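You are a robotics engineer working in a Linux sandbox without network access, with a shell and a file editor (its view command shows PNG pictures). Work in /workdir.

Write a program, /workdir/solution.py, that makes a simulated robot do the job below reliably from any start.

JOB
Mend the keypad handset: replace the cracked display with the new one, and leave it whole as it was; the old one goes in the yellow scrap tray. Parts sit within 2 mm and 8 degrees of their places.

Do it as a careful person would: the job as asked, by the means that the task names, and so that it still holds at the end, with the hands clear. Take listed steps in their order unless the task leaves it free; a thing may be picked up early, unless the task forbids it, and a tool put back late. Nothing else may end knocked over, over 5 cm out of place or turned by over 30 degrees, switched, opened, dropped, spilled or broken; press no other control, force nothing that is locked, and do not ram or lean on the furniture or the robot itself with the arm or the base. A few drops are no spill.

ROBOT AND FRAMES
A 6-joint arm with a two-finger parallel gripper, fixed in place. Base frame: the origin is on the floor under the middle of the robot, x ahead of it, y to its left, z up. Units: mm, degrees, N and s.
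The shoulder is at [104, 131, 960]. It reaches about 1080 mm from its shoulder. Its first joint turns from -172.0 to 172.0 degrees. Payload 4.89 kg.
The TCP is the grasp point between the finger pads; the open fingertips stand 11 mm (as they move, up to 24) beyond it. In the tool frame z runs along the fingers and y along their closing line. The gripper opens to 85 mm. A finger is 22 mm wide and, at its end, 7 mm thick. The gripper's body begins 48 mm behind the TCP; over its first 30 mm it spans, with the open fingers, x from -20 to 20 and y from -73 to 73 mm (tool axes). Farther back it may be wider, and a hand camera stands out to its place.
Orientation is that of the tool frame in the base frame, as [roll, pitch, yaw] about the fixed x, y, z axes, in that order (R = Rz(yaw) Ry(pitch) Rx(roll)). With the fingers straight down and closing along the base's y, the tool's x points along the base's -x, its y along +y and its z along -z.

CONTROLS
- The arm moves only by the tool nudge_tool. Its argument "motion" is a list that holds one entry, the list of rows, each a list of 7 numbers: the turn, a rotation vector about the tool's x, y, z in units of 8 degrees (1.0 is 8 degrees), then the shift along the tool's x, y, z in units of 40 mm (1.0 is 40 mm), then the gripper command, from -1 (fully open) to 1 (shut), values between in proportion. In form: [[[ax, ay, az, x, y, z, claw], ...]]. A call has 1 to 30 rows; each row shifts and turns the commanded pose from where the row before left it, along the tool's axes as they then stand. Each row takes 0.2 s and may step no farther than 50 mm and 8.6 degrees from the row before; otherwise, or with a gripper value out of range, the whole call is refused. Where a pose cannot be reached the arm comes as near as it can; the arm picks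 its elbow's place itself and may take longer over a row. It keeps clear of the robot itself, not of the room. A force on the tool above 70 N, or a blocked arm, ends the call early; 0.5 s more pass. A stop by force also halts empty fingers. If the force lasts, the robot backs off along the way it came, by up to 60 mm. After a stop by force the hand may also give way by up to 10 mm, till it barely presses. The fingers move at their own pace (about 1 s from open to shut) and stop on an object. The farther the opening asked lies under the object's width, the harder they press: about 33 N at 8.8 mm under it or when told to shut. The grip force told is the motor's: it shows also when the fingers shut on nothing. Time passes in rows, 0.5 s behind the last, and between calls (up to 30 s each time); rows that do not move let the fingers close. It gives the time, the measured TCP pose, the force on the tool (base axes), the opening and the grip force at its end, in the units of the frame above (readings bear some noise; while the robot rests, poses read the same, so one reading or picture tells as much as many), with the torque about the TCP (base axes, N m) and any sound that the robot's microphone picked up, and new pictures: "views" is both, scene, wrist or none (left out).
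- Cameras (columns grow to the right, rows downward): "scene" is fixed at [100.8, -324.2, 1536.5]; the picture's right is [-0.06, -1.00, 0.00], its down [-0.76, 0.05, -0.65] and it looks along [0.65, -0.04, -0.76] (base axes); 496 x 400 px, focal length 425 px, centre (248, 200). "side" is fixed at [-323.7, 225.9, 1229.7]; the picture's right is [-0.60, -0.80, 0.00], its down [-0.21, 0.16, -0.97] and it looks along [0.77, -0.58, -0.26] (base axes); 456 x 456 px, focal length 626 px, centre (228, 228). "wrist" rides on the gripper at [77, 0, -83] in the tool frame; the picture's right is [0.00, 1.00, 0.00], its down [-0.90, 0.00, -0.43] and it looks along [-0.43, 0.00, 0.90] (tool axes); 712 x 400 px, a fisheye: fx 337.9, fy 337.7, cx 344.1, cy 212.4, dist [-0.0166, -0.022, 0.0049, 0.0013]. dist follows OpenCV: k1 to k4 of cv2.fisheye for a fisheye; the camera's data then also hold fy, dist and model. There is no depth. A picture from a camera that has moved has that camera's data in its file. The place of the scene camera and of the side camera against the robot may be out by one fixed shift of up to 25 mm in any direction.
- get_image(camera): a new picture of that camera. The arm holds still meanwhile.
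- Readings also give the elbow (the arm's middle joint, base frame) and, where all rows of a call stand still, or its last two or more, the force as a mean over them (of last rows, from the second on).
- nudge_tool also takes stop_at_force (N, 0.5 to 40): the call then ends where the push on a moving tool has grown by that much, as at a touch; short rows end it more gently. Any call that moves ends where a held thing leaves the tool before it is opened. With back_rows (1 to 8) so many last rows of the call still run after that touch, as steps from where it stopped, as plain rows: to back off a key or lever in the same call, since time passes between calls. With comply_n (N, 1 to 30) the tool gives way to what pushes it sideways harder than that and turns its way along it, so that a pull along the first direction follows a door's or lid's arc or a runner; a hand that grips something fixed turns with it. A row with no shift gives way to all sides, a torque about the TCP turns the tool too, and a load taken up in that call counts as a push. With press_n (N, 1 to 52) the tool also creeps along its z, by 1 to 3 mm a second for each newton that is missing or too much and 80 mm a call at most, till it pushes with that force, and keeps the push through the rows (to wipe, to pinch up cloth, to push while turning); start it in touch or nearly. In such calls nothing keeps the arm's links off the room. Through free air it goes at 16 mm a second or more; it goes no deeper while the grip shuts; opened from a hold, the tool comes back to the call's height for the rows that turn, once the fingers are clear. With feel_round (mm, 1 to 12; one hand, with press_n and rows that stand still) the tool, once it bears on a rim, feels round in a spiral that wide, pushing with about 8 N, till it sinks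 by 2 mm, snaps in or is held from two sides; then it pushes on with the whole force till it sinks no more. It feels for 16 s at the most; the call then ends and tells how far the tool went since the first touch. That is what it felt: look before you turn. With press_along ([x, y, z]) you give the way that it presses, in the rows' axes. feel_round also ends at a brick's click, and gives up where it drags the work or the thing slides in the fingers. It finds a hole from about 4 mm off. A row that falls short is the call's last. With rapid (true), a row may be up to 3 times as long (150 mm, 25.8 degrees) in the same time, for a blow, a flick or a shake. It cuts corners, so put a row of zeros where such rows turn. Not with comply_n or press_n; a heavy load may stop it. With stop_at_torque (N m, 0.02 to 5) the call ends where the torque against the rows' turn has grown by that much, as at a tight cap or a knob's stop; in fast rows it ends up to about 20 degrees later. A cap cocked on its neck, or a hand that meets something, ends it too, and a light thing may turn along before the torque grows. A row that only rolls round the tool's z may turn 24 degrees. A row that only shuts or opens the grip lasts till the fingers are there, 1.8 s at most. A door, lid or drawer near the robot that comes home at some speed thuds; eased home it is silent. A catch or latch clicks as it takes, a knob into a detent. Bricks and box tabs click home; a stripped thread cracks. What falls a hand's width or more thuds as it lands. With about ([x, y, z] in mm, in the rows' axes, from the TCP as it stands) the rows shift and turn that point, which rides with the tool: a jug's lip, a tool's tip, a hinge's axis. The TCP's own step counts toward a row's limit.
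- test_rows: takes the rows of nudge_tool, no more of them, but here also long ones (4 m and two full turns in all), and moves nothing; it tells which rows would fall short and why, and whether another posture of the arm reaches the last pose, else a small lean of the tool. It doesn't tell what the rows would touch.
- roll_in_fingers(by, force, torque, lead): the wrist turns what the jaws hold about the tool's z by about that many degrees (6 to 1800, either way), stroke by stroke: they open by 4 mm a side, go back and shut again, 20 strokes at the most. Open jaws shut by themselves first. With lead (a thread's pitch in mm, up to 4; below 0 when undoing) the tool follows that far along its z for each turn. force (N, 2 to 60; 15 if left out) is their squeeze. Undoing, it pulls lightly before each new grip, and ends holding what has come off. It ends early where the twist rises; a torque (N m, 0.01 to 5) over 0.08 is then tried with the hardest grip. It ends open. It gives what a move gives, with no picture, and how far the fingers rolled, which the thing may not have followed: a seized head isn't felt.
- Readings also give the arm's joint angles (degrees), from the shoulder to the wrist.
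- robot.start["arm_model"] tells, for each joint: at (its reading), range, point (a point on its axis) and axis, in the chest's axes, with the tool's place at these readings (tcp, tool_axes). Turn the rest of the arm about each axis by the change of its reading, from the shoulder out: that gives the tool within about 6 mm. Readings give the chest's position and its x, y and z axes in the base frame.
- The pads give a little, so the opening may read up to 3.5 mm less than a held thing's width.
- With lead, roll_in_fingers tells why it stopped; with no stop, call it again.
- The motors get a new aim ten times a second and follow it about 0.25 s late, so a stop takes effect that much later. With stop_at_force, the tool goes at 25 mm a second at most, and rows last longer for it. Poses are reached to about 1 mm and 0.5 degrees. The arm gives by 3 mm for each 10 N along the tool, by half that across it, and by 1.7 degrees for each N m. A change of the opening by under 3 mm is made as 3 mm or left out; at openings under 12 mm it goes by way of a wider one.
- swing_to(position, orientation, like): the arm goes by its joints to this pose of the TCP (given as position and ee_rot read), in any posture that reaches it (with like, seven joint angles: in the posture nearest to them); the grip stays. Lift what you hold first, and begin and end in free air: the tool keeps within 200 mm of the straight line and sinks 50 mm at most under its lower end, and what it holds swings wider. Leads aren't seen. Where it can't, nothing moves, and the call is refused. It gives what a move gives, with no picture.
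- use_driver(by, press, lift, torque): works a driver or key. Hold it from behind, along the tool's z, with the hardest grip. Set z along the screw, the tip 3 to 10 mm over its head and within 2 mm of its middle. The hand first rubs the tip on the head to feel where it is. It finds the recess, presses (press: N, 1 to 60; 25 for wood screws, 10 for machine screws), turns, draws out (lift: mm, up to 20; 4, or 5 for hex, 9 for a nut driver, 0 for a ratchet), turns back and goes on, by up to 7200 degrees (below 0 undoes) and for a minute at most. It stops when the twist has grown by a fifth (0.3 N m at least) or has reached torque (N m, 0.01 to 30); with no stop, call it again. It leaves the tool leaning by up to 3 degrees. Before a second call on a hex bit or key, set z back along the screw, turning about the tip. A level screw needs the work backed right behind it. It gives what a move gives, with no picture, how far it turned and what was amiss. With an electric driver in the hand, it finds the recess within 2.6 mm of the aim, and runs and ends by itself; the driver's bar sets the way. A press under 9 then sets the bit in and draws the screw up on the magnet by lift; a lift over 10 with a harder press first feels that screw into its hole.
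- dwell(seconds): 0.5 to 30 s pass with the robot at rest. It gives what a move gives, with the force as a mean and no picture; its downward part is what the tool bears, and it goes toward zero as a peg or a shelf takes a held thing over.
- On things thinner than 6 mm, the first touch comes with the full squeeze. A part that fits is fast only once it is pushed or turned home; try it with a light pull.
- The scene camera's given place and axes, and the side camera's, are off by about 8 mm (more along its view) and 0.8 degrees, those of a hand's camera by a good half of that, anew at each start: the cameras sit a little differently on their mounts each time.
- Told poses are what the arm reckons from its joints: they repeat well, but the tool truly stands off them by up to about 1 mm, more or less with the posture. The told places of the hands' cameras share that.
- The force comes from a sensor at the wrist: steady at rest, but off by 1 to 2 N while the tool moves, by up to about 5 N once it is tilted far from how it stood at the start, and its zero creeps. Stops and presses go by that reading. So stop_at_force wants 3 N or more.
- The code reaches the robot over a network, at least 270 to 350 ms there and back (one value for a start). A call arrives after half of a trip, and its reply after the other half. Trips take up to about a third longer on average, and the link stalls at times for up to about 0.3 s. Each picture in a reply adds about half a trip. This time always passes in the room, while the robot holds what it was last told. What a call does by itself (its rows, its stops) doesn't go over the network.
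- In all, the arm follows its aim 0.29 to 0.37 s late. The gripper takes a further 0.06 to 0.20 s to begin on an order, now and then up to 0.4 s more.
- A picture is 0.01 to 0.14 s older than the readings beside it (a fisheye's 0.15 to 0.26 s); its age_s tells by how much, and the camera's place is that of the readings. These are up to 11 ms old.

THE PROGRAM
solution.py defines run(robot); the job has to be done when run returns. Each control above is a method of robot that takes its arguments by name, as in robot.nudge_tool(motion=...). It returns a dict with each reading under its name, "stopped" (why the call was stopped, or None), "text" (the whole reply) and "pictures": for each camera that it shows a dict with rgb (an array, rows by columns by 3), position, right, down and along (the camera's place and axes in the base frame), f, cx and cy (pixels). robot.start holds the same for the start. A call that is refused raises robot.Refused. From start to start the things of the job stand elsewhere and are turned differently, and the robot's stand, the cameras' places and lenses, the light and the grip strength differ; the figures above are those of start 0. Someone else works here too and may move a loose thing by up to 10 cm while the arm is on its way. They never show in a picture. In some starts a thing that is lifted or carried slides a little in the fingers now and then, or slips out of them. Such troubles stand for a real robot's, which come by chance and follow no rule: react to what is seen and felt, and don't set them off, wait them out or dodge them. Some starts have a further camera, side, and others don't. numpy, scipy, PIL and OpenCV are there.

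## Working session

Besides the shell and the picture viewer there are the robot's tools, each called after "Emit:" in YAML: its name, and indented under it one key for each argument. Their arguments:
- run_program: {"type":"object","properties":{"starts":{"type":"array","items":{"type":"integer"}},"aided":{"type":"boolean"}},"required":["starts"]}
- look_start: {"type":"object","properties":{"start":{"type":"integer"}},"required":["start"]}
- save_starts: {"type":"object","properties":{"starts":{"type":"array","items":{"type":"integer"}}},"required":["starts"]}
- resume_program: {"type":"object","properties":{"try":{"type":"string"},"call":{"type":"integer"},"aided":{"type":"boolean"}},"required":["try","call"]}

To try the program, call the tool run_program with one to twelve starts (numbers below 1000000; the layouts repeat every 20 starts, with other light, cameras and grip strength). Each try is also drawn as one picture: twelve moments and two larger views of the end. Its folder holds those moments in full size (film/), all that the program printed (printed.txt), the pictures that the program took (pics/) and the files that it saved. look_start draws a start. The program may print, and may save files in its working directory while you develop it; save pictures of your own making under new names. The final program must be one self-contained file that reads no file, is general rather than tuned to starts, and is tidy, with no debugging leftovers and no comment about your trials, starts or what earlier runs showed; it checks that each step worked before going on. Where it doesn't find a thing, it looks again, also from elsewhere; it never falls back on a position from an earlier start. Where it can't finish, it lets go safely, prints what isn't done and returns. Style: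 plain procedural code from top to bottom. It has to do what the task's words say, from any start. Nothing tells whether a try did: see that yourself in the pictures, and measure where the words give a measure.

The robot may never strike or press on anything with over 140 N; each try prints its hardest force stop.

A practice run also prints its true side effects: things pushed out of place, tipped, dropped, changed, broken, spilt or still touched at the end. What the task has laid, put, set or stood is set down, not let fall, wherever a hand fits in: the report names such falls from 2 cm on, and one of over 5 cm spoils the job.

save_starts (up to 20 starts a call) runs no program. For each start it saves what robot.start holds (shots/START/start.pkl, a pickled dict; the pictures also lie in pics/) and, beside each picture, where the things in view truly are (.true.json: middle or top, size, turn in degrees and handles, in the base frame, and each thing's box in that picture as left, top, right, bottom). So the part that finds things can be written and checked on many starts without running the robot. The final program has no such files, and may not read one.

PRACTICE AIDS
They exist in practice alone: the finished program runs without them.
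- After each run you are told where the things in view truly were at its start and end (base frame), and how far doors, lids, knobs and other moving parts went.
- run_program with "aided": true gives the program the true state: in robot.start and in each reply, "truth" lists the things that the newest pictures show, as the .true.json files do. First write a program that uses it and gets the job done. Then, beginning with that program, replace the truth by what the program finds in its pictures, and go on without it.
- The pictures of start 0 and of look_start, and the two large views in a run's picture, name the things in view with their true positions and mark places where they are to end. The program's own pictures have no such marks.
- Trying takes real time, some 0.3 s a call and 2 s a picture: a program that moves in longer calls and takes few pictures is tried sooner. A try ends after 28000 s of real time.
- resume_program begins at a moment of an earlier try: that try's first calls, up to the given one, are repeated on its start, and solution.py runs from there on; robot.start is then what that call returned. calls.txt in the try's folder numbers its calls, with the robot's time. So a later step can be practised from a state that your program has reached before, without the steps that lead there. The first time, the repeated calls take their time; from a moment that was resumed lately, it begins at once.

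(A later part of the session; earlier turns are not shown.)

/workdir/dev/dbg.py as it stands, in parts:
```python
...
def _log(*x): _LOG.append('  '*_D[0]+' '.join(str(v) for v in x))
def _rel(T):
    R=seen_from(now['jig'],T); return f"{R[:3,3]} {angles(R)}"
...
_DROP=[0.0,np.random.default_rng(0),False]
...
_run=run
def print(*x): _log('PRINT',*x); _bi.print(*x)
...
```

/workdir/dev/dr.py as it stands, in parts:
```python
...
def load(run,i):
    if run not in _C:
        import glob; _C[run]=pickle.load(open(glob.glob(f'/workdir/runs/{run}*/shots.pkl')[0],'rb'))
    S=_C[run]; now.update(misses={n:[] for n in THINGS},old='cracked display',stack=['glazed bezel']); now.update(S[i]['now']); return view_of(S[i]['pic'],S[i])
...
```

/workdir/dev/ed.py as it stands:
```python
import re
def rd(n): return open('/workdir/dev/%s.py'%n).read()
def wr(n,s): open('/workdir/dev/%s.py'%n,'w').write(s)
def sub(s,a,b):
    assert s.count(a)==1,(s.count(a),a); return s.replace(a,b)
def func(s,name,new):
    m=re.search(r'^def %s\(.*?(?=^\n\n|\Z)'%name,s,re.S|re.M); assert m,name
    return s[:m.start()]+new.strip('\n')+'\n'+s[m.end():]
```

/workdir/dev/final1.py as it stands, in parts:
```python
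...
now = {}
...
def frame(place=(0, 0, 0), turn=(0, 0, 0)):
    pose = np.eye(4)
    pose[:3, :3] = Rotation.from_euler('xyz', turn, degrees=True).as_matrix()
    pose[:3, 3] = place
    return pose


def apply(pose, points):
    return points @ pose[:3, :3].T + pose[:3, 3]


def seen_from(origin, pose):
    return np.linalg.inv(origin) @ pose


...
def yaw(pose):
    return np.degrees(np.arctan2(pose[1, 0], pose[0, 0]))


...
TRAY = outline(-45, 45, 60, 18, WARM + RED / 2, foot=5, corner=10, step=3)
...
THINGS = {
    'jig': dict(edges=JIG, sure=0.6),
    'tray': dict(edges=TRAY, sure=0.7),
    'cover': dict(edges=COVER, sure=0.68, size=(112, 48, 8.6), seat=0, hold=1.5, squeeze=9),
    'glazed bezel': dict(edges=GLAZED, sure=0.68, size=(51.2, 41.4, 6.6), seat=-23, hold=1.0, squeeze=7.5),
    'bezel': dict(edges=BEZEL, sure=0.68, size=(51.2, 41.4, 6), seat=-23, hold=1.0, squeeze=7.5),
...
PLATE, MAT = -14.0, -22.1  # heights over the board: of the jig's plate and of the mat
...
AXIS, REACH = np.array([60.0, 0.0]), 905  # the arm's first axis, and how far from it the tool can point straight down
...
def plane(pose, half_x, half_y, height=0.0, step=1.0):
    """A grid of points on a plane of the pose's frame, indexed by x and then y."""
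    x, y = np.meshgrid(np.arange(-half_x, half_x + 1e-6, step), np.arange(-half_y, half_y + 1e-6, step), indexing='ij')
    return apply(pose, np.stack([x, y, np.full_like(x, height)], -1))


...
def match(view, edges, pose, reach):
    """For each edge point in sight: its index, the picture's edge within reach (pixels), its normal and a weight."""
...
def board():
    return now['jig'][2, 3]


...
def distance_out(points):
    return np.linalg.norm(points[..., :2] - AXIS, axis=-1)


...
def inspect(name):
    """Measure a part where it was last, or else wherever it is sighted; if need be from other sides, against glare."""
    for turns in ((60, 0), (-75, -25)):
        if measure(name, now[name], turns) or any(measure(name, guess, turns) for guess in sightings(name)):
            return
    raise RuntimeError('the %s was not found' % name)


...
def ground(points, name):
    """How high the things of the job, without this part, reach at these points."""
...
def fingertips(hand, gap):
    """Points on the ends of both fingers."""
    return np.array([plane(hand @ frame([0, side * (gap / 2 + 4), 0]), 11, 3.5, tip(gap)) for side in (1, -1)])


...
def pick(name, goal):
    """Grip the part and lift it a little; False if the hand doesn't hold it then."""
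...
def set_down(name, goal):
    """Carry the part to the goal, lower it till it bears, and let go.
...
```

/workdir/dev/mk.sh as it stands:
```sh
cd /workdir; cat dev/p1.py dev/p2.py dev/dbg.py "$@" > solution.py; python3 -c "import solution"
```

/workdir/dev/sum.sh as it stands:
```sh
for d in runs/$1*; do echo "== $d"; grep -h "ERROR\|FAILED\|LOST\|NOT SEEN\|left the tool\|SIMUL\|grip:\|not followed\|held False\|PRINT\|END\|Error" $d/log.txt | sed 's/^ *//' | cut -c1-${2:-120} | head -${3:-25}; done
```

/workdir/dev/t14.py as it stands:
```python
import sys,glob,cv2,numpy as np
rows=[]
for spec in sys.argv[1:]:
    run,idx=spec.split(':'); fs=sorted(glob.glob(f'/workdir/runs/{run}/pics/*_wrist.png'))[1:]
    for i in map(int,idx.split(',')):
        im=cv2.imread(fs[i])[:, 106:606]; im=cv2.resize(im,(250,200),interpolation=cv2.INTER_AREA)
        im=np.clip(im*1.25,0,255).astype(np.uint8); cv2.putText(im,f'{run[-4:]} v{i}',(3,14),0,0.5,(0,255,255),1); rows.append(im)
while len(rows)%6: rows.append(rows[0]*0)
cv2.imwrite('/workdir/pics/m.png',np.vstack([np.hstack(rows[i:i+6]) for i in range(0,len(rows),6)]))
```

View /workdir/pics/m.png

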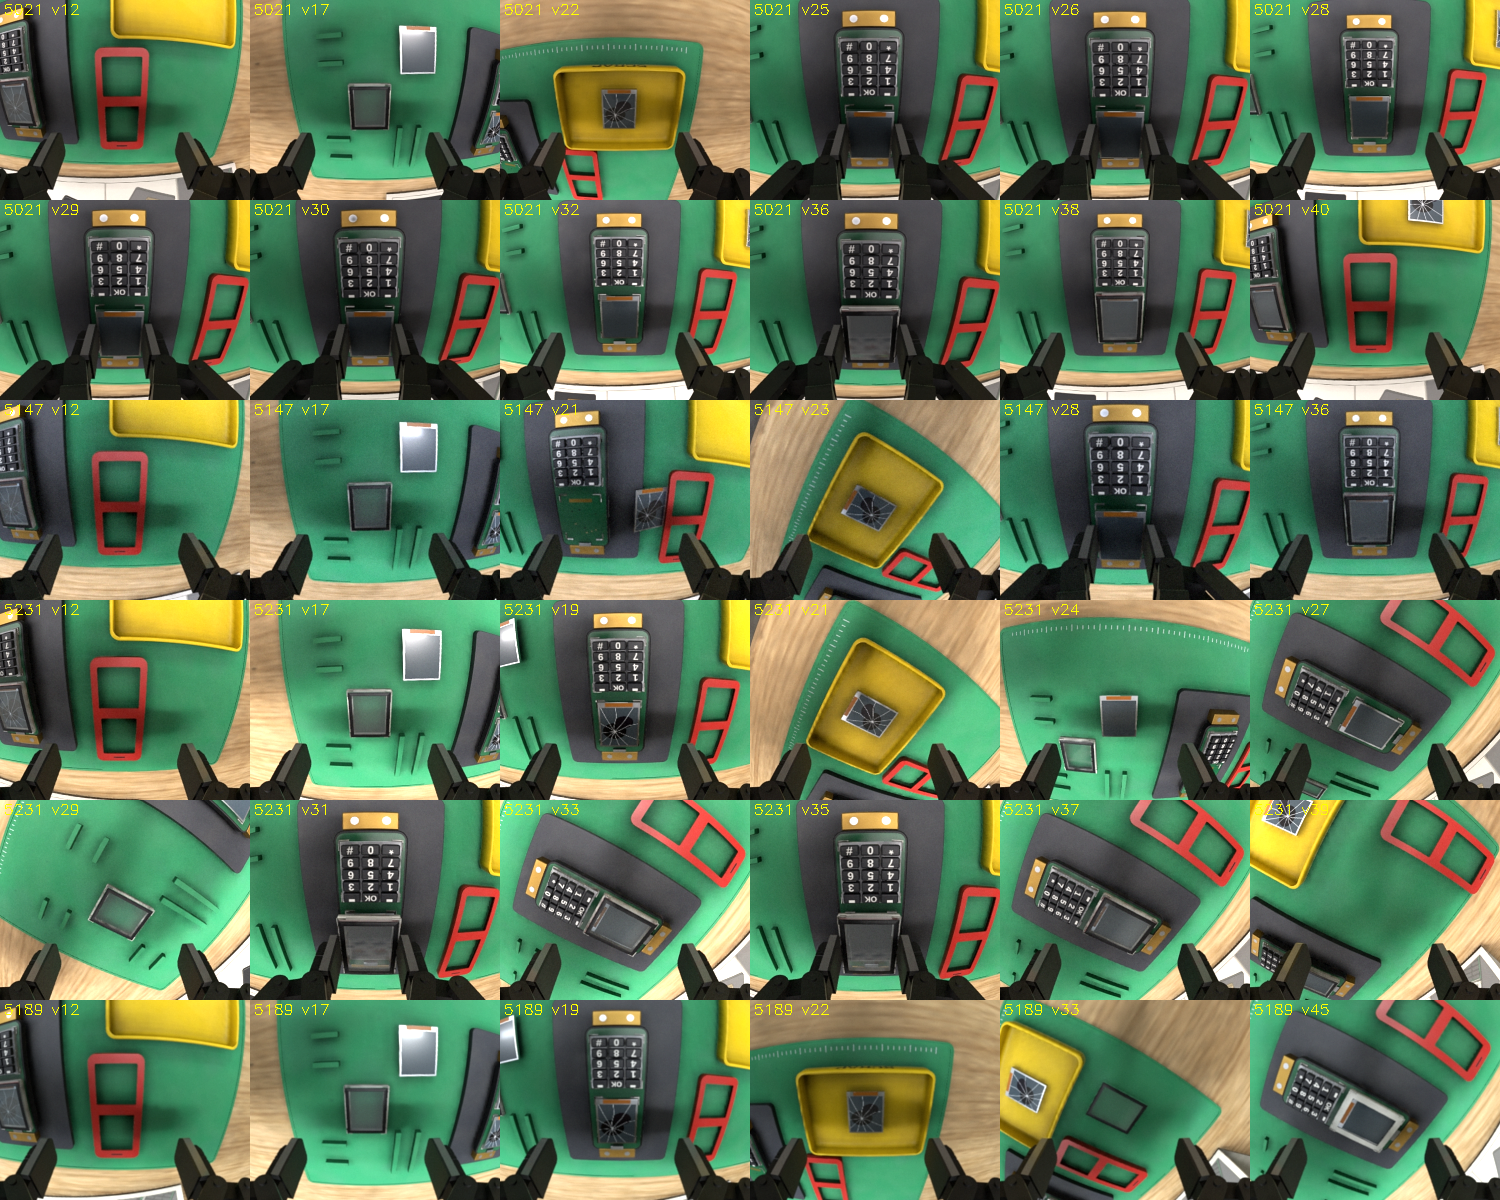

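```bash
cd /workdir && python3 dev/t14.py 033_start5231:40,41,42,43,44,45 033_start5189:30,32,35,37,39,47,49,51,53,55,57,59,61,65,69,73,77,81 033_start5126:18,19,20,21,22,40
```

```text
(no output)
```

View /workdir/pics/m.png

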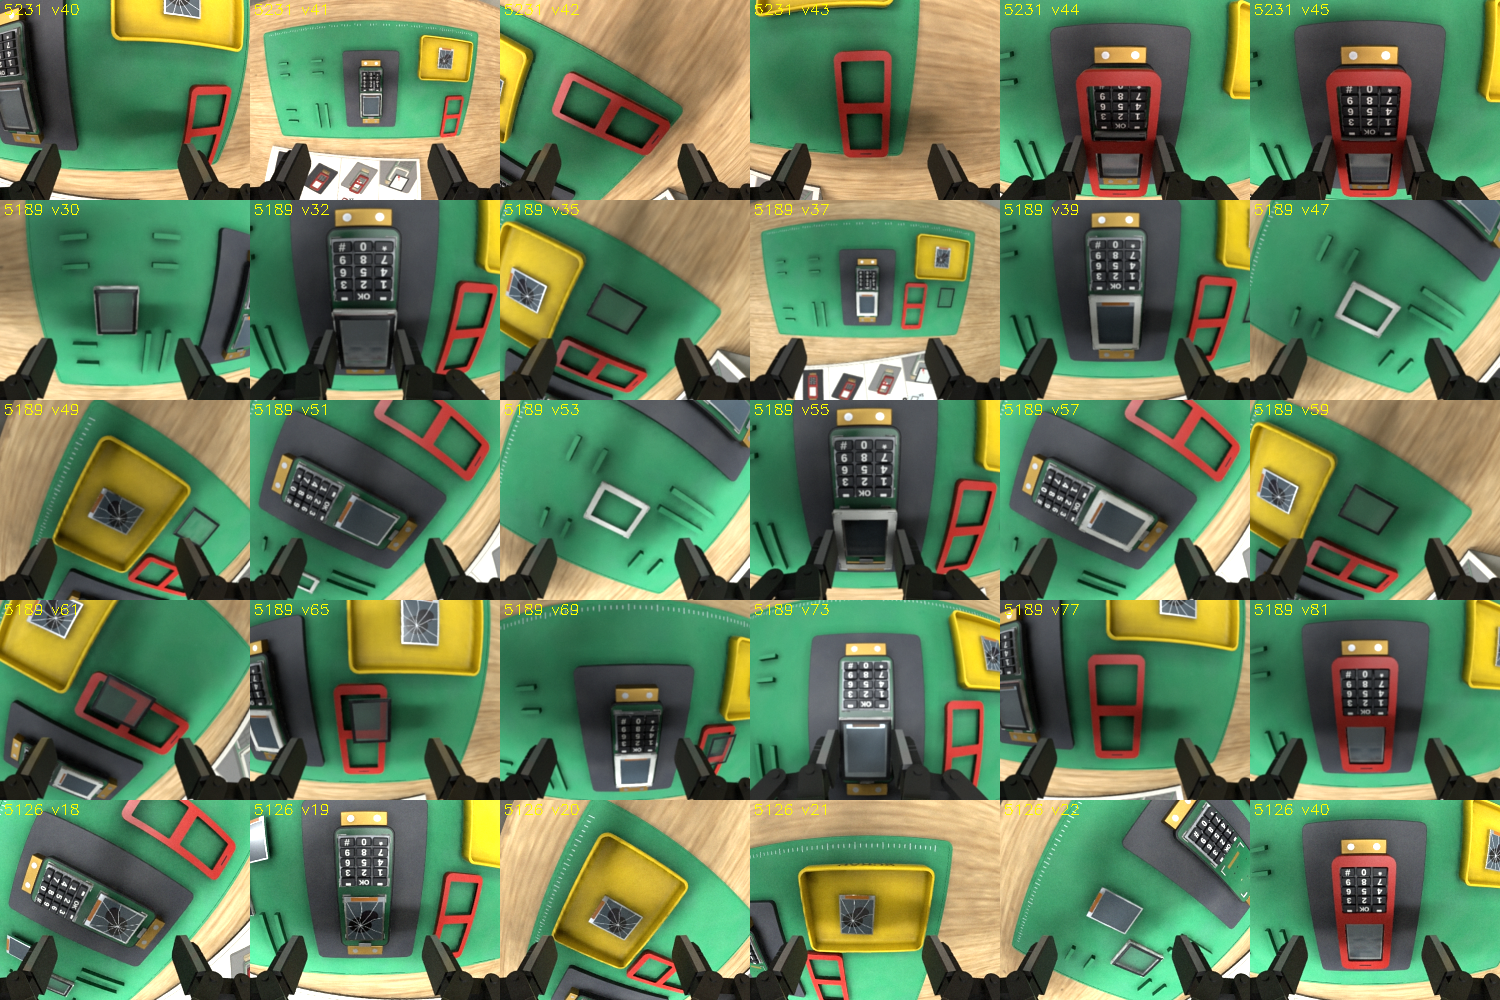

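```bash
cd /workdir && python3 - <<'E'
import glob,re,numpy as np
np.set_printoptions(precision=1,suppress=True)
n=0
for f in sorted(glob.glob('runs/02[678]*/log.txt')+glob.glob('runs/03[012]*/log.txt')):
    last={}; n+=1
    for l in open(f):
        m=re.match(r'\s*> (pick) (.+) call',l)
        if m: last.pop(m[2],None)
        m=re.match(r'\s*measure (.+) v(\d+) \[(.*?)\] \[(.*?)\]',l)
        if m:
            p=np.array(m[3].split(),float); a=np.array(m[4].split(),float)
            if m[1] in last and np.linalg.norm(p[:2]-last[m[1]][:2])>4: print(f[5:18],m[1],'v'+m[2],last[m[1]],'->',p,a)
            last[m[1]]=p
print(n)
E
python3 - <<'E'
import json,glob
t=json.load(open(sorted(glob.glob('/workdir/shots/0/pics/*scene*.true.json')+glob.glob('/workdir/shots/0/*scene*.true.json'))[0]))
for x in (t if isinstance(t,list) else t.get('things',t)): print({k:v for k,v in x.items() if k!='box'})
E
```

```text
56
{'name': 'rubber keypad', 'centre': [635.0, -444.0, 769.0], 'size': [38.0, 40.0, 9.0], 'yaw': 180.0, 'tilt': 0, 'foot_top_z': [765.0, 774.0]}
{'name': 'new display', 'centre': [525.0, -418.0, 752.0], 'size': [34.0, 44.0, 4.0], 'yaw': -177.0, 'tilt': 0, 'foot_top_z': [750.0, 754.0]}
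{'name': 'white display bezel', 'centre': [635.0, -496.0, 768.0], 'size': [41.0, 51.0, 6.0], 'yaw': 180.0, 'tilt': 0, 'foot_top_z': [765.0, 771.0]}
{'name': 'clear display window', 'centre': [635.0, -496.0, 771.0], 'size': [39.0, 49.0, 2.0], 'yaw': 180.0, 'tilt': 0, 'foot_top_z': [770.0, 772.0]}
{'name': 'red front cover', 'centre': [635.0, -473.0, 769.0], 'size': [48.0, 112.0, 9.0], 'yaw': 180.0, 'tilt': 0, 'foot_top_z': [765.0, 774.0]}
{'name': 'cracked display', 'centre': [635.0, -496.0, 767.0], 'size': [34.0, 44.0, 4.0], 'yaw': 180.0, 'tilt': 0, 'foot_top_z': [765.0, 769.0]}
{'name': 'scrap', 'top': [790.0, -398.0, 747.0], 'size': [114.0, 84.0], 'yaw': 180.0}
```

```bash
cd /workdir && cat > dev/x8.py <<'E'

_install,_bring=install,bring
_done=set()
def _away(name,rng):
    L,W=THINGS[name]['size'][:2]
    for _ in range(500):
        a=rng.uniform(0,2*np.pi); r=rng.uniform(55,100)
        g=frame([*(now[name][:2,3]+r*np.array([np.cos(a),np.sin(a)])),board()+MAT],[0,0,yaw(now[name])+rng.uniform(-30,30)])
        P=plane(g,L/2+4,W/2+12,step=2)
        if (ground(P,name)<board()+MAT+0.5).all() and apply(np.linalg.inv(now['jig']),P)[...,0].min()>-165 and apply(np.linalg.inv(now['jig']),P)[...,0].max()<165 and distance_out(g[:3,3])<REACH: return g
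def install(name):
    if name not in _done and name in ('new display','glazed bezel','cover'):
        _done.add(name); inspect(name); old=now[name].copy(); g=_away(name,_DROP[1])
        if g is not None and pick(name,g):
            set_down(name,g); _log('SIMULATED MOVE',name,_rel(old),'->',_rel(g)); now[name]=old
    return _install(name)
def bring(name,holder):
    if holder=='tray' and 'tray' not in _done:
        _done.add('tray')
        for _ in range(99):
            a=_DROP[1].uniform(0,2*np.pi); r=_DROP[1].uniform(50,100); g=frame([r*np.cos(a),r*np.sin(a),0])@now['tray']
            if abs(seen_from(now['jig'],g)[1,3])>115 and distance_out(g[:3,3])<REACH+40: break
        _log('SIMULATED TRAY',_rel(now['tray']),'believed',_rel(g)); now['tray']=g
    return _bring(name,holder)
def _exp(robot):
    _CAP[0]=2000; _DROP[1]=np.random.default_rng(int(robot.start['pictures']['wrist']['rgb'].sum())%100000)
    _run(robot)
E
sh dev/mk.sh dev/x8.py
```

```text
(no output)
```

Emit:
run_program:
  starts: [400,402,404,406,409,411,413,415]

```text
start 400: the program ran to its end; ended at 1005 s after 468 calls; force stops 0; side effects: none; picture: runs/034_start400/film.png
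truly, at the start (base frame, mm): rubber keypad middle [635.0, -444.0, 769.0], turned 180.0 degrees; new display middle [525.0, -418.0, 752.0], turned -177.0 degrees; white display bezel middle [635.0, -496.0, 768.0], turned 180.0 degrees; clear display window middle [635.0, -496.0, 771.0], turned 180.0 degrees; red front cover middle [635.0, -473.0, 769.0], turned 180.0 degrees; cracked display middle [635.0, -496.0, 767.0], turned 180.0 degrees; scrap top [790.0, -398.0, 747.0], turned 180.0 degrees
truly, at the end (base frame, mm): rubber keypad middle [635.0, -445.0, 769.0], turned 180.0 degrees; new display middle [635.0, -496.0, 767.0], turned 180.0 degrees; white display bezel middle [635.0, -496.0, 768.0], turned -180.0 degrees; clear display window middle [635.0, -496.0, 771.0], turned -180.0 degrees; red front cover middle [635.0, -473.0, 769.0], turned 180.0 degrees; cracked display middle [807.0, -380.0, 749.0], turned 176.0 degrees; scrap top [807.0, -379.0, 747.0], turned 176.0 degrees; clamped keypad handset middle [635.0, -473.0, 755.0], turned 180.0 degrees; green parts mat middle [635.0, -463.0, 745.0], turned -180.0 degrees; yellow scrap tray middle [807.0, -379.0, 752.0], turned 176.0 degrees; keypad handset leaflet middle [606.0, -755.0, 873.0], turned -172.0 degrees
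Done: the new display is in, the cover has snapped on and the cracked display lies in the tray.

start 402: the program ran to its end; ended at 1000 s after 447 calls; force stops 0; side effects: none; picture: runs/034_start402/film.png
truly, at the start (base frame, mm): rubber keypad middle [685.0, -544.0, 769.0], turned 180.0 degrees; new display middle [575.0, -518.0, 752.0], turned -177.0 degrees; white display bezel middle [685.0, -596.0, 768.0], turned 180.0 degrees; clear display window middle [685.0, -596.0, 771.0], turned 180.0 degrees; red front cover middle [685.0, -573.0, 769.0], turned 180.0 degrees; cracked display middle [685.0, -596.0, 767.0], turned 180.0 degrees; scrap top [840.0, -498.0, 747.0], turned 180.0 degrees; green parts mat middle [685.0, -563.0, 745.0], turned 180.0 degrees; clamped keypad handset middle [685.0, -573.0, 755.0], turned 180.0 degrees
truly, at the end (base frame, mm): rubber keypad middle [685.0, -545.0, 769.0], turned -180.0 degrees; new display middle [685.0, -596.0, 767.0], turned -180.0 degrees; white display bezel middle [686.0, -596.0, 768.0], turned -180.0 degrees; clear display window middle [685.0, -596.0, 771.0], turned -180.0 degrees; red front cover middle [685.0, -573.0, 769.0], turned 180.0 degrees; cracked display middle [857.0, -439.0, 749.0], turned 162.0 degrees; scrap top [872.0, -457.0, 747.0], turned 162.0 degrees; clamped keypad handset middle [685.0, -573.0, 755.0], turned -180.0 degrees; green parts mat middle [685.0, -563.0, 745.0], turned -180.0 degrees; yellow scrap tray middle [872.0, -457.0, 752.0], turned 162.0 degrees; keypad handset leaflet middle [651.0, -852.0, 873.0], turned 178.0 degrees
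Done: the new display is in, the cover has snapped on and the cracked display lies in the tray.

start 404: the program ran to its end; ended at 487 s after 252 calls; force stops 0; side effects: none; picture: runs/034_start404/film.png
truly, at the start (base frame, mm): rubber keypad middle [635.0, -544.0, 769.0], turned 180.0 degrees; new display middle [525.0, -518.0, 752.0], turned -177.0 degrees; white display bezel middle [635.0, -596.0, 768.0], turned 180.0 degrees; clear display window middle [635.0, -596.0, 771.0], turned 180.0 degrees; red front cover middle [635.0, -573.0, 769.0], turned 180.0 degrees; cracked display middle [635.0, -596.0, 767.0], turned 180.0 degrees; scrap top [790.0, -498.0, 747.0], turned 180.0 degrees
truly, at the end (base frame, mm): rubber keypad middle [635.0, -545.0, 769.0], turned -180.0 degrees; new display middle [635.0, -596.0, 767.0], turned 180.0 degrees; white display bezel middle [635.0, -596.0, 768.0], turned -180.0 degrees; clear display window middle [634.0, -596.0, 771.0], turned -180.0 degrees; red front cover middle [635.0, -573.0, 769.0], turned -180.0 degrees; cracked display middle [790.0, -498.0, 749.0], turned 180.0 degrees; scrap top [790.0, -498.0, 747.0], turned 180.0 degrees; clamped keypad handset middle [635.0, -573.0, 755.0], turned -180.0 degrees; green parts mat middle [635.0, -563.0, 745.0], turned -180.0 degrees; yellow scrap tray middle [790.0, -498.0, 752.0], turned 180.0 degrees; keypad handset leaflet middle [648.0, -845.0, 873.0], turned 174.0 degrees
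Done: the new display is in, the cover has snapped on and the cracked display lies in the tray.

start 406: the program ran to its end; ended at 833 s after 355 calls; force stops 0; side effects: none; picture: runs/034_start406/film.png
truly, at the start (base frame, mm): rubber keypad middle [535.0, -494.0, 769.0], turned 180.0 degrees; new display middle [425.0, -468.0, 752.0], turned -177.0 degrees; white display bezel middle [535.0, -546.0, 768.0], turned 180.0 degrees; clear display window middle [535.0, -546.0, 771.0], turned 180.0 degrees; red front cover middle [535.0, -523.0, 769.0], turned 180.0 degrees; cracked display middle [535.0, -546.0, 767.0], turned 180.0 degrees; scrap top [690.0, -448.0, 747.0], turned 180.0 degrees; yellow scrap tray middle [690.0, -448.0, 752.0], turned 180.0 degrees
truly, at the end (base frame, mm): rubber keypad middle [535.0, -495.0, 769.0], turned 180.0 degrees; new display middle [535.0, -546.0, 767.0], turned -180.0 degrees; white display bezel middle [535.0, -546.0, 768.0], turned 180.0 degrees; clear display window middle [535.0, -546.0, 771.0], turned 180.0 degrees; red front cover middle [535.0, -523.0, 769.0], turned -180.0 degrees; cracked display middle [745.0, -397.0, 749.0], turned 162.0 degrees; scrap top [745.0, -397.0, 747.0], turned 162.0 degrees; clamped keypad handset middle [535.0, -523.0, 755.0], turned 180.0 degrees; green parts mat middle [535.0, -513.0, 745.0], turned 180.0 degrees; keypad handset leaflet middle [499.0, -795.0, 873.0], turned 171.0 degrees; yellow scrap tray middle [745.0, -397.0, 752.0], turned 162.0 degrees
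Done: the new display is in, the cover has snapped on and the cracked display lies in the tray.

start 409: the program ran to its end; ended at 689 s after 317 calls; force stops 0; side effects: none; picture: runs/034_start409/film.png
truly, at the start (base frame, mm): rubber keypad middle [535.0, -444.0, 769.0], turned 180.0 degrees; new display middle [425.0, -418.0, 752.0], turned -177.0 degrees; white display bezel middle [535.0, -496.0, 768.0], turned 180.0 degrees; clear display window middle [535.0, -496.0, 771.0], turned 180.0 degrees; red front cover middle [535.0, -473.0, 769.0], turned 180.0 degrees; cracked display middle [535.0, -496.0, 767.0], turned 180.0 degrees; scrap top [690.0, -398.0, 747.0], turned 180.0 degrees
truly, at the end (base frame, mm): rubber keypad middle [535.0, -445.0, 769.0], turned 180.0 degrees; new display middle [535.0, -496.0, 767.0], turned -180.0 degrees; white display bezel middle [535.0, -497.0, 768.0], turned 180.0 degrees; clear display window middle [535.0, -496.0, 771.0], turned 180.0 degrees; red front cover middle [535.0, -473.0, 769.0], turned -180.0 degrees; cracked display middle [697.0, -373.0, 749.0], turned 176.0 degrees; scrap top [698.0, -372.0, 747.0], turned 176.0 degrees; clamped keypad handset middle [535.0, -473.0, 755.0], turned 180.0 degrees; green parts mat middle [535.0, -463.0, 745.0], turned 180.0 degrees; yellow scrap tray middle [698.0, -372.0, 752.0], turned 176.0 degrees; keypad handset leaflet middle [543.0, -769.0, 873.0], turned -169.0 degrees
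Done: the new display is in, the cover has snapped on and the cracked display lies in the tray.

start 411: the program ran to its end; ended at 643 s after 280 calls; force stops 0; side effects: none; picture: runs/034_start411/film.png
truly, at the start (base frame, mm): rubber keypad middle [485.0, -544.0, 769.0], turned 180.0 degrees; new display middle [375.0, -518.0, 752.0], turned -177.0 degrees; white display bezel middle [485.0, -596.0, 768.0], turned 180.0 degrees; clear display window middle [485.0, -596.0, 771.0], turned 180.0 degrees; red front cover middle [485.0, -573.0, 769.0], turned 180.0 degrees; cracked display middle [485.0, -596.0, 767.0], turned 180.0 degrees; scrap top [640.0, -498.0, 747.0], turned 180.0 degrees
truly, at the end (base frame, mm): rubber keypad middle [485.0, -545.0, 769.0], turned -180.0 degrees; new display middle [485.0, -596.0, 767.0], turned -180.0 degrees; white display bezel middle [485.0, -596.0, 768.0], turned -180.0 degrees; clear display window middle [485.0, -596.0, 771.0], turned -180.0 degrees; red front cover middle [485.0, -573.0, 769.0], turned -180.0 degrees; cracked display middle [647.0, -486.0, 749.0], turned 176.0 degrees; scrap top [647.0, -486.0, 747.0], turned 176.0 degrees; clamped keypad handset middle [485.0, -573.0, 755.0], turned -180.0 degrees; green parts mat middle [485.0, -563.0, 745.0], turned -180.0 degrees; yellow scrap tray middle [647.0, -486.0, 752.0], turned 176.0 degrees; keypad handset leaflet middle [400.0, -847.0, 873.0], turned 176.0 degrees
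Done: the new display is in, the cover has snapped on and the cracked display lies in the tray.

start 413: the program ran to its end; ended at 716 s after 389 calls; force stops 0; side effects: none; picture: runs/034_start413/film.png
truly, at the start (base frame, mm): rubber keypad middle [635.0, -494.0, 769.0], turned 180.0 degrees; new display middle [525.0, -468.0, 752.0], turned -177.0 degrees; white display bezel middle [635.0, -546.0, 768.0], turned 180.0 degrees; clear display window middle [635.0, -546.0, 771.0], turned 180.0 degrees; red front cover middle [635.0, -523.0, 769.0], turned 180.0 degrees; cracked display middle [635.0, -546.0, 767.0], turned 180.0 degrees; scrap top [790.0, -448.0, 747.0], turned 180.0 degrees; red phone middle [-10.0, -701.0, 807.0], turned 180.0 degrees; blue phone middle [-88.0, -701.0, 807.0], turned -180.0 degrees; yellow phone middle [-166.0, -701.0, 807.0], turned 180.0 degrees; white phone middle [-244.0, -701.0, 807.0], turned -180.0 degrees
truly, at the end (base frame, mm): rubber keypad middle [635.0, -495.0, 769.0], turned -180.0 degrees; new display middle [636.0, -546.0, 767.0], turned -180.0 degrees; white display bezel middle [636.0, -546.0, 768.0], turned -180.0 degrees; clear display window middle [636.0, -546.0, 771.0], turned 180.0 degrees; red front cover middle [635.0, -523.0, 769.0], turned -180.0 degrees; cracked display middle [790.0, -449.0, 749.0], turned 180.0 degrees; scrap top [790.0, -448.0, 747.0], turned 180.0 degrees; clamped keypad handset middle [635.0, -523.0, 755.0], turned -180.0 degrees; green parts mat middle [635.0, -513.0, 745.0], turned -180.0 degrees; yellow scrap tray middle [790.0, -448.0, 752.0], turned 180.0 degrees; keypad handset leaflet middle [613.0, -810.0, 873.0], turned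 -172.0 degrees
Done: the new display is in, the cover has snapped on and the cracked display lies in the tray.

start 415: the program ran to its end; ended at 635 s after 309 calls; force stops 0; side effects: none; picture: runs/034_start415/film.png
truly, at the start (base frame, mm): rubber keypad middle [635.0, -444.0, 769.0], turned 180.0 degrees; new display middle [525.0, -418.0, 752.0], turned -177.0 degrees; white display bezel middle [635.0, -496.0, 768.0], turned 180.0 degrees; clear display window middle [635.0, -496.0, 771.0], turned 180.0 degrees; red front cover middle [635.0, -473.0, 769.0], turned 180.0 degrees; cracked display middle [635.0, -496.0, 767.0], turned 180.0 degrees; scrap top [790.0, -398.0, 747.0], turned 180.0 degrees
truly, at the end (base frame, mm): rubber keypad middle [635.0, -445.0, 769.0], turned -180.0 degrees; new display middle [635.0, -496.0, 767.0], turned -180.0 degrees; white display bezel middle [636.0, -496.0, 768.0], turned 180.0 degrees; clear display window middle [636.0, -496.0, 771.0], turned 180.0 degrees; red front cover middle [635.0, -473.0, 769.0], turned -180.0 degrees; cracked display middle [789.0, -398.0, 749.0], turned -180.0 degrees; scrap top [790.0, -398.0, 747.0], turned 180.0 degrees; clamped keypad handset middle [635.0, -473.0, 755.0], turned -180.0 degrees; green parts mat middle [635.0, -463.0, 745.0], turned -180.0 degrees; yellow scrap tray middle [790.0, -398.0, 752.0], turned 180.0 degrees; keypad handset leaflet middle [703.0, -768.0, 873.0], turned -174.0 degrees
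Done: the new display is in, the cover has snapped on and the cracked display lies in the tray.
```

```bash
cd /workdir && for s in 400 402 406 409 411 413; do echo "== $s"; sed -n '/SIMULATED TRAY/,/> install/p' runs/034_start$s/log.txt | sed 's/  */ /g' | cut -c1-125 | head -11; done
```

```text
== 400
 SIMULATED TRAY [ 75.18 -154.14 -22.1 ] [0. 0. 0.02] believed [ 124.22 -134.12 -22.1 ] [0. 0. 0.02]
 #78 [769.5, -348.4, 784.4] [180.0, 0.1, 90.1] F [-0.5, 0.5, -0.4] gap 34.1 13.9 ['stopped in row 20']
 > set_down cracked display call 84 t 180.1
 #87 [807.3, -379.4, 770.2] [180.0, 0.0, 86.2] F [-0.7, 0.7, 0.3] gap 34.1 14.8 ['stopped in row 11']
 measure cracked display v23 [ 116.24 -171.98 -18.83] [ 0.03 -0.14 -3.95] q [0.83 0.83] cr 20 jig [ 635.37 -473.03] 90.1
 measure new display v25 [ 77.98 109.98 -15.48] [0.04 0.05 2.94] q [0.99 0.92] cr 3 jig [ 635.37 -473.03] 90.1
> pick new display call 98 t 202.8
 #104 [525.5, -419.0, 771.7] [179.9, -0.1, 93.0] F [-0.5, 0.0, -0.1] gap 34.1 14.1 []
picked [ 0.75 -0.19 21.69]
> set_down new display call 105 t 216.5
 #108 [470.2, -399.1, 773.3] [180.0, 0.0, 106.5] F [-1.2, 0.5, -0.1] gap 34.1 13.8 ['stopped in row 8:']
== 402
 SIMULATED TRAY [ 75.24 -154.17 -22.1 ] [ 0. 0. -0.04] believed [ 168.49 -129.15 -22.1 ] [ 0. 0. -0.04]
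 not followed tray
 > set_down cracked display call 78 t 185.1
 #81 [685.7, -596.9, 789.1] [179.8, -0.1, 90.4] F [-0.3, 0.6, 0.6] gap 33.9 20.4 ['stopped in row 8:']
 measure cracked display v22 [-0.28 -0.24 -0.37] [-0.04 0.33 0.2 ] q [0.94 0.7 ] cr 26 jig [ 685.44 -572.75] 90.0
 not followed tray
 > find tray call 88 t 211.8
 found tray [ 116.52 -186.55 -22.1 ] [ 0. 0. -18.24]
 > pick cracked display call 90 t 215.7
 #100 [685.4, -596.3, 788.2] [-179.9, 0.0, 90.1] F [-0.4, -0.6, 2.8] gap 33.9 20.1 []
 picked [-0.01 0.15 22.67]
== 406
 SIMULATED TRAY [ 75.23 -153.89 -22.1 ] [ 0. 0. -0.] believed [ 173.1 -167.99 -22.1 ] [ 0. 0. -0.]
 not followed tray
 > set_down cracked display call 81 t 181.9
 #84 [535.4, -546.9, 789.0] [179.9, 0.1, 90.0] F [0.3, 0.2, 0.4] gap 34.1 10.3 ['stopped in row 8:']
 measure cracked display v22 [ 0.19 -0.14 -0.12] [-0.24 0.08 0.05] q [0.99 0.83] cr 25 jig [ 534.86 -523.42] 89.9
 not followed tray
 > find tray call 91 t 209.5
 found tray [ 126.93 -211.19 -22.1 ] [ 0. 0. -17.88]
 > pick cracked display call 93 t 213.3
 #108 [535.0, -546.2, 789.0] [179.9, 0.1, 90.1] F [-0.2, -0.2, 2.5] gap 34.1 9.9 []
 picked [ 0.22 -0.37 23.13]
== 409
 SIMULATED TRAY [ 75.78 -154.03 -22.1 ] [ 0. 0. -0.06] believed [ 102.55 -231.34 -22.1 ] [ 0. 0. -0.06]
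 #79 [758.9, -375.6, 784.5] [-180.0, 0.3, 89.7] F [0.8, -0.5, 2.7] gap 34.0 11.1 ['stopped in row 24']
 > set_down cracked display call 85 t 192.6
 #88 [697.2, -373.6, 770.1] [-180.0, 0.1, 85.6] F [-0.1, -1.0, 0.9] gap 34.0 11.7 ['stopped in row 10']
 measure cracked display v23 [ 123.68 -161.85 -18.32] [-0.36 -0.05 -4.15] q [0.85 0.86] cr 22 jig [ 534.82 -473.43] 90.0
 measure new display v25 [ 78.23 110.09 -15.39] [-0.09 0.13 3.05] q [0.99 0.95] cr 3 jig [ 534.82 -473.43] 90.0
> pick new display call 99 t 216.3
 #104 [424.3, -417.7, 772.3] [-179.9, 0.3, 93.3] F [-0.5, -0.4, 0.7] gap 34.0 11.1 []
picked [-0.32 0.49 22.34]
> set_down new display call 105 t 229.2
 #108 [395.3, -370.5, 766.2] [180.0, 0.1, 103.8] F [0.1, -0.9, 0.6] gap 34.0 11.0 ['stopped in row 14']
== 411
 SIMULATED TRAY [ 74.98 -153.98 -22.1 ] [ 0. 0. -0.05] believed [ 121.17 -116.01 -22.1 ] [ 0. 0. -0.05]
 #77 [600.7, -453.2, 783.9] [179.8, 0.0, 89.8] F [-0.7, 0.6, -0.4] gap 33.9 14.6 ['stopped in row 19']
 > set_down cracked display call 83 t 190.1
 #86 [646.9, -486.0, 769.8] [180.0, 0.1, 86.2] F [-0.3, 0.4, -0.2] gap 33.9 14.1 ['stopped in row 11']
 measure cracked display v23 [ 109.08 -162.1 -18.52] [-0.35 -0.66 -3.73] q [0.85 0.83] cr 22 jig [ 485.16 -572.3 ] 90.0
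 measure new display v25 [ 77.94 109.93 -15.47] [ 0.06 -0.31 2.9 ] q [0.99 0.9 ] cr 2 jig [ 485.16 -572.3 ] 90.0
> pick new display call 97 t 214.0
 #102 [374.9, -517.5, 772.2] [-180.0, -0.1, 92.9] F [0.1, 0.8, -0.4] gap 33.9 15.1 []
picked [ 0.09 0.34 22.52]
> set_down new display call 103 t 227.5
 #106 [327.4, -448.6, 766.1] [179.9, -0.1, 71.8] F [-0.2, 0.3, -0.3] gap 33.9 14.8 ['stopped in row 14']
== 413
 SIMULATED TRAY [ 75.04 -154.08 -22.1 ] [0. 0. 0.04] believed [ -16.84 -122.95 -22.1 ] [0. 0. 0.04]
 #81 [769.9, -506.6, 788.6] [179.7, -0.1, 89.7] F [-0.3, 0.1, -1.0] gap 27.6 0.0 ['stopped in row 4: the held thing left the 
 LOST
 > set_down cracked display call 81 t 171.3
 LOST
 measure cracked display v22 [ 29.89 -132.16 -16.91] [20. 0.51 -1.34] q [0.74 0.55] cr 21 jig [ 635.28 -522.48] 89.8
 > pick cracked display call 88 t 181.3
 grip: blocked 2.9 0 0.0 [ 6.7 -139.17 7.22] [20. -0. -1.52] wrist 44
 #89 [773.4, -511.9, 814.8] [-168.4, 0.3, 88.7] F [0.5, 0.8, 0.3] gap 85.3 0.1 ['out of reach, approached as far as the arm c
 #91 [772.6, -511.7, 813.1] [-168.0, 0.3, 88.7] F [0.7, 1.2, -0.5] gap 43.5 0.0 ['out of reach, approached as far as the arm 
 #92 [771.3, -511.2, 810.6] [-167.8, 0.2, 88.7] F [0.4, 0.7, 0.1] gap 43.5 0.1 ['out of reach, approached as far as the arm c
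```

```bash
cd /workdir && for s in 400 402 404 406 409 411 413 415; do echo "== $s"; sed -n '/> install\|SIMULATED MOVE/,$p' runs/034_start$s/log.txt | grep "SIMULATED MOVE\|NOT SEEN\|ERROR\|FAILED\|LOST" | sed 's/  */ /g; s/\[[^]]*\] ->/->/' | cut -c1-100 | head -12; done
```

```text
== 400
SIMULATED MOVE new display [ 54.98 109.98 -15.48] -> [ 73.97 165.68 -22.1 ] [ 0. 0. 16.62]
 LOST
 LINE-UP FAILED
 LOST
SIMULATED MOVE glazed bezel [ -5.14 154.03 -22.1 ] -> [-53.53 191.03 -22.1 ] [0. 0. 2.69]
 measure bezel v53 NOT SEEN at [-23.86 -0.28 1.5 ] [-4.26 -0.02 -1.24] 
 measure bezel v57 NOT SEEN at [-22.8 2.79 -0.43] [-0.75 -5.42 -1.85] 
 measure bezel v60 NOT SEEN at [ -7.3 -84.33 9.32] [-5.62 -1.82 2.03] 
 measure bezel v62 NOT SEEN at [-53.75 -84.99 8.35] [-5.22 10. -7.2 ] 
 measure bezel v64 NOT SEEN at [-23.81 -0.04 1.5 ] [-4.26 -0.02 -1.3 ] 
 measure bezel v69 NOT SEEN at [ -9.86 -93.42 -3.71] [-11.51 -7.89 5.96] 
 measure bezel v71 NOT SEEN at [-54.59 -86.97 5.17] [-5.06 -2.33 1.52] 
== 402
SIMULATED MOVE new display [ 55. 109.99 -15.74] -> [ 51.8 177.69 -22.1 ] [ 0. 0. 24.64]
 measure new display v30 NOT SEEN at [ 55. 109.99 -15.74] [0.01 0.01 3.06] 
SIMULATED MOVE glazed bezel [ -4.86 152.77 -22.1 ] -> [-61.29 156.07 -22.1 ] [ 0. 0. 15.89]
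 PICK FAILED
 PICK FAILED
 measure bezel v52 NOT SEEN at [ 29.98 -96.51 -22.18] [-0.67 -0.1 -0.38] 
 measure bezel v57 NOT SEEN at [24.3 6.62 8.28] [10.21 7.14 -1.82] 
 measure bezel v59 NOT SEEN at [ 29.98 -96.51 -22.18] [-0.67 -0.1 -0.38] 
 measure bezel v63 NOT SEEN at [22.68 -4.38 0.54] [-12.85 15.11 3.61] 
 measure bezel v66 NOT SEEN at [24.85 7.92 10.13] [10.45 6.49 -2. ] 
 ERROR inspect the bezel was not found
 ERROR measure the bezel was not found
== 404
SIMULATED MOVE new display [ 54.77 110.09 -15.06] -> [-21.67 158.38 -22.1 ] [ 0. 0. -18.79]
 measure new display v27 NOT SEEN at [ 54.77 110.09 -15.06] [-0.64 0.01 3.04] 
 PICK FAILED
SIMULATED MOVE cover [113.97 72.05 -22.1 ] -> [ 82.74 130.88 -22.1 ] [ 0. 0. 62.13]
== 406
SIMULATED MOVE new display [ 54.39 110.06 -15.68] -> [ 70.74 207.16 -22.1 ] [ 0. 0. 23.93]
 measure new display v33 NOT SEEN at [ 54.39 110.06 -15.68] [-0.13 -0.18 2.93] 
 measure new display v36 NOT SEEN at [ 8.81 139.92 7.3 ] [-1.65 3.52 0.47] 
 measure new display v38 NOT SEEN at [-61.77 -97.73 -4.66] [ -6.99 -4.86 177.92] 
SIMULATED MOVE glazed bezel [ -5.43 154.24 -22.1 ] -> [-85.43 176.56 -22.1 ] [ 0. 0. -23.98]
 measure glazed bezel v55 NOT SEEN at [ -5.43 154.24 -22.1 ] [ 0. 0. -0.17] 
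SIMULATED MOVE cover [ -43.74 -101.95 -22.1 ] -> [ -55.6 -176.92 -22.1 ] [ 0. 0. -0.52]
 measure cover v71 NOT SEEN at [ -43.74 -101.95 -22.1 ] [ 0. 0. -0.07] 
== 409
SIMULATED MOVE new display [ 55.23 110.09 -15.39] -> [102.73 139. -22.1 ] [ 0. 0. 14.04]
SIMULATED MOVE glazed bezel [ -4.86 154. -22.1 ] -> [ 54.62 149.81 -22.1 ] [ 0. 0. 21.16]
 PICK FAILED
 PICK FAILED
SIMULATED MOVE cover [ -38.88 -102.31 -22.1 ] -> [ -57.62 -199.57 -22.1 ] [ 0. 0. 26.75]
 measure cover v53 NOT SEEN at [ -38.88 -102.31 -22.1 ] [0. 0. 0.01] 
== 411
SIMULATED MOVE new display [ 54.94 109.93 -15.47] -> [124.2 157.81 -22.1 ] [ 0. 0. -18.12]
 measure new display v27 NOT SEEN at [ 54.94 109.93 -15.47] [ 0.06 -0.31 2.9 ] 
 measure new display v30 NOT SEEN at [-64.56 -99.85 -7.87] [ -7.13 -5.76 177.64] 
 measure new display v32 NOT SEEN at [ 7.38 142.53 0.41] [-2.71 7.44 0.85] 
 measure new display v34 NOT SEEN at [-12.96 -96.43 3.54] [ -2.55 -5.1 178.29] 
SIMULATED MOVE glazed bezel [ -4.12 153.57 -22.1 ] -> [-62.67 106.46 -22.1 ] [ 0. 0. 10.57]
 measure glazed bezel v46 NOT SEEN at [ -4.12 153.57 -22.1 ] [ 0. 0. -0.01] 
SIMULATED MOVE cover [ -45.47 -102.98 -22.1 ] -> [ -41.71 -170.98 -22.1 ] [ 0. 0. -16.08]
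 measure cover v57 NOT SEEN at [ -45.47 -102.98 -22.1 ] [0. 0. 0.09] 
== 413
SIMULATED MOVE new display [ 54.67 110.44 -15.21] -> [111.98 127.61 -22.1 ] [0. 0. 9.95]
 LOST
 LINE-UP FAILED
 LOST
SIMULATED MOVE glazed bezel [ -3.47 153.83 -22.1 ] -> [-57.24 107.36 -22.1 ] [ 0. 0. 20.9]
== 415
SIMULATED MOVE new display [ 54.9 109.84 -15.61] -> [130.13 54.64 -22.1 ] [0. 0. 5.6]
 measure new display v27 NOT SEEN at [ 54.9 109.84 -15.61] [-0.15 -0.34 3. ] 
 LOST
 LINE-UP FAILED
 LOST
SIMULATED MOVE glazed bezel [ -5.74 152.48 -22.1 ] -> [ -0.24 230.85 -22.1 ] [ 0. 0. 23.88]
 measure glazed bezel v45 NOT SEEN at [ -5.74 152.48 -22.1 ] [ 0. 0. -0.26] 
SIMULATED MOVE cover [ -39.77 -102.93 -22.1 ] -> [ -93.48 -130.43 -22.1 ] [ 0. 0. -13.03]
```

```bash
cd /workdir && for s in 400 402; do echo "== $s"; sed -n '/SIMULATED MOVE glazed/,$p' runs/034_start$s/log.txt | grep -v "spot\|picked\|NOT SEEN\|> set_down\|> line_up\|> lay_in\|^ *#.*\[\]$" | sed 's/  */ /g; s/jig \[.*//' | cut -c1-140 | head -24; done
```

```text
== 400
SIMULATED MOVE glazed bezel [ -5.14 154.03 -22.1 ] [ 0. 0. -0.33] -> [-53.53 191.03 -22.1 ] [0. 0. 2.69]
> install glazed bezel call 221 t 470.0
 measure glazed bezel v47 [-30.76 190.86 -18.62] [-2.52 1.38 1.76] q [0.95 0.98] rim [0.63 0.52 0.22 0.86] 
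 > pick glazed bezel call 225 t 475.5
 held True v48 [ 0.7 -0.15 22.99] [-1.56 -2.29 -0.92] q 0.92
 held True v49 [ 0.29 0.35 23.02] [-1.36 -2.63 -0.41] q 0.89
 #248 [635.6, -497.7, 791.9] [-178.5, -2.1, 89.7] F [-1.1, 0.5, -0.1] gap 41.3 29.4 ['stopped in row 4:']
 touch [-1. 0.08 3.41] [0.12 0.52 0.16]
 #250 [635.2, -497.2, 791.6] [-178.6, -2.3, 89.7] F [-0.9, -0.1, 0.2] gap 41.3 29.2 ['stopped in row 3:']
 touch [-0.42 0.44 3.11] [0.02 0.32 0.16]
 #252 [635.2, -497.6, 791.2] [-178.7, -2.5, 89.8] F [-1.0, 0.2, -0.2] gap 41.3 28.9 ['stopped in row 4:']
 touch [-0.74 0.4 2.72] [-0.08 0.12 0.25]
 #254 [635.5, -498.4, 792.1] [-178.2, -2.2, 89.8] F [-0.8, -0.1, 0.1] gap 38.4 14.3 ['stopped in row 4:']
 touch [-1.66 0.3 3.61] [0.42 0.42 0.27]
 ERROR inspect the bezel was not found
 ERROR measure the bezel was not found
 ERROR inspect the bezel was not found
 ERROR install the bezel was not found
> put_aside cover call 301 t 679.3
 measure cover v73 [ -46.39 -103.17 -22.1 ] [0. 0. 0.] q [0.85 1. ] 
> put_aside window call 305 t 691.0
 measure window v76 [-0.92 0.16 1.82] [-4.46 -0.19 -1.3 ] q [0.89 0.84] 
 > pick window call 311 t 700.8
 grip: blocked 1.0 90 -0.3 [-24.19 -8.52 31.31] [ -0.2 -20.54 88.77] wrist -51
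== 402
SIMULATED MOVE glazed bezel [ -4.86 152.77 -22.1 ] [0. 0. 0.51] -> [-61.29 156.07 -22.1 ] [ 0. 0. 15.89]
> install glazed bezel call 196 t 435.7
 measure glazed bezel v41 [-38.84 156.11 -18.54] [ 6.91 -2.79 15.88] q [0.93 0.98] rim [0.39 0.37 0.58 0.88] 
 > pick glazed bezel call 200 t 442.0
 #206 [532.9, -634.4, 774.5] [-173.6, -2.8, 106.1] F [-0.3, -0.8, 1.0] gap 50.5 0.1 ['stopped in row 8:']
 #208 [532.8, -635.1, 774.6] [-173.1, -2.6, 106.1] F [-1.0, 0.1, 1.1] gap 50.5 0.2 ['stopped in row 7:']
 PICK FAILED
 measure glazed bezel v43 [-38.63 155.96 -18.42] [ 6.38 -2.67 15.98] q [0.87 0.87] rim [0.48 0.49 0.85 0.94] 
 > pick glazed bezel call 215 t 472.3
 #219 [532.7, -634.6, 774.6] [-173.3, -2.8, 105.8] F [0.0, 0.1, 0.9] gap 50.5 0.0 ['stopped in row 8:']
 #223 [533.5, -635.1, 774.5] [-173.4, -2.8, 105.8] F [-1.2, 0.0, 1.0] gap 50.5 0.0 ['stopped in row 7:']
 PICK FAILED
 measure glazed bezel v45 [-38.44 155.97 -18.16] [ 6.55 -3.04 15.82] q [0.92 0.91] rim [0.69 0.28 0.87 0.94] 
 > put_aside glazed bezel call 230 t 498.1
 measure glazed bezel v48 [-38.6 156.08 -18.81] [ 6.91 -2.62 15.94] q [0.84 0.89] rim [0.47 0.45 0.91 0.81] 
 > pick glazed bezel call 236 t 508.3
 grip: blocked 0.0 90 0.0 [-62.45 155.84 0.45] [ -2.62 0. 105.94] wrist -81
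 #246 [784.2, -542.4, 764.5] [180.0, 0.2, -179.7] F [0.1, -0.8, 1.3] gap 51.6 42.1 ['stopped in row 14']
 ERROR inspect the bezel was not found
 ERROR measure the bezel was not found
 ERROR inspect the bezel was not found
 ERROR put_aside the bezel was not found
 ERROR install the bezel was not found
> put_aside cover call 285 t 668.8
```

```bash
cd /workdir/dev && python3 - <<'E'
from ed import *
b=rd('p2')
b=func(b,'clearance','''
def clearance(name, hand):
    """By how much the hand has to rise at this pose to graze over everything, the rails on the mat included.

    The cracked display stays over the height of the tray's walls all the way, in case the tray has been moved.
    """
    length, width, _ = THINGS[name]['size']
    points = np.concatenate([plane(hand @ now['held'], length / 2 + 4, width / 2 + 4, step=2).reshape(-1, 3),
                             fingertips(hand, now['width'] + 4).reshape(-1, 3)])
    least = board() + MAT + (18 if name == 'cracked display' else 8)
    return (np.maximum(ground(points, name), least) - points[:, 2]).max()
''')
wr('p2',b)
E
cd ..; cat > dev/x9.py <<'E'

_scrap=scrap
def scrap():
    _scrap(); raise KeyError('end of experiment')
E
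sh dev/mk.sh dev/x8.py dev/x9.py
```

```text
(no output)
```

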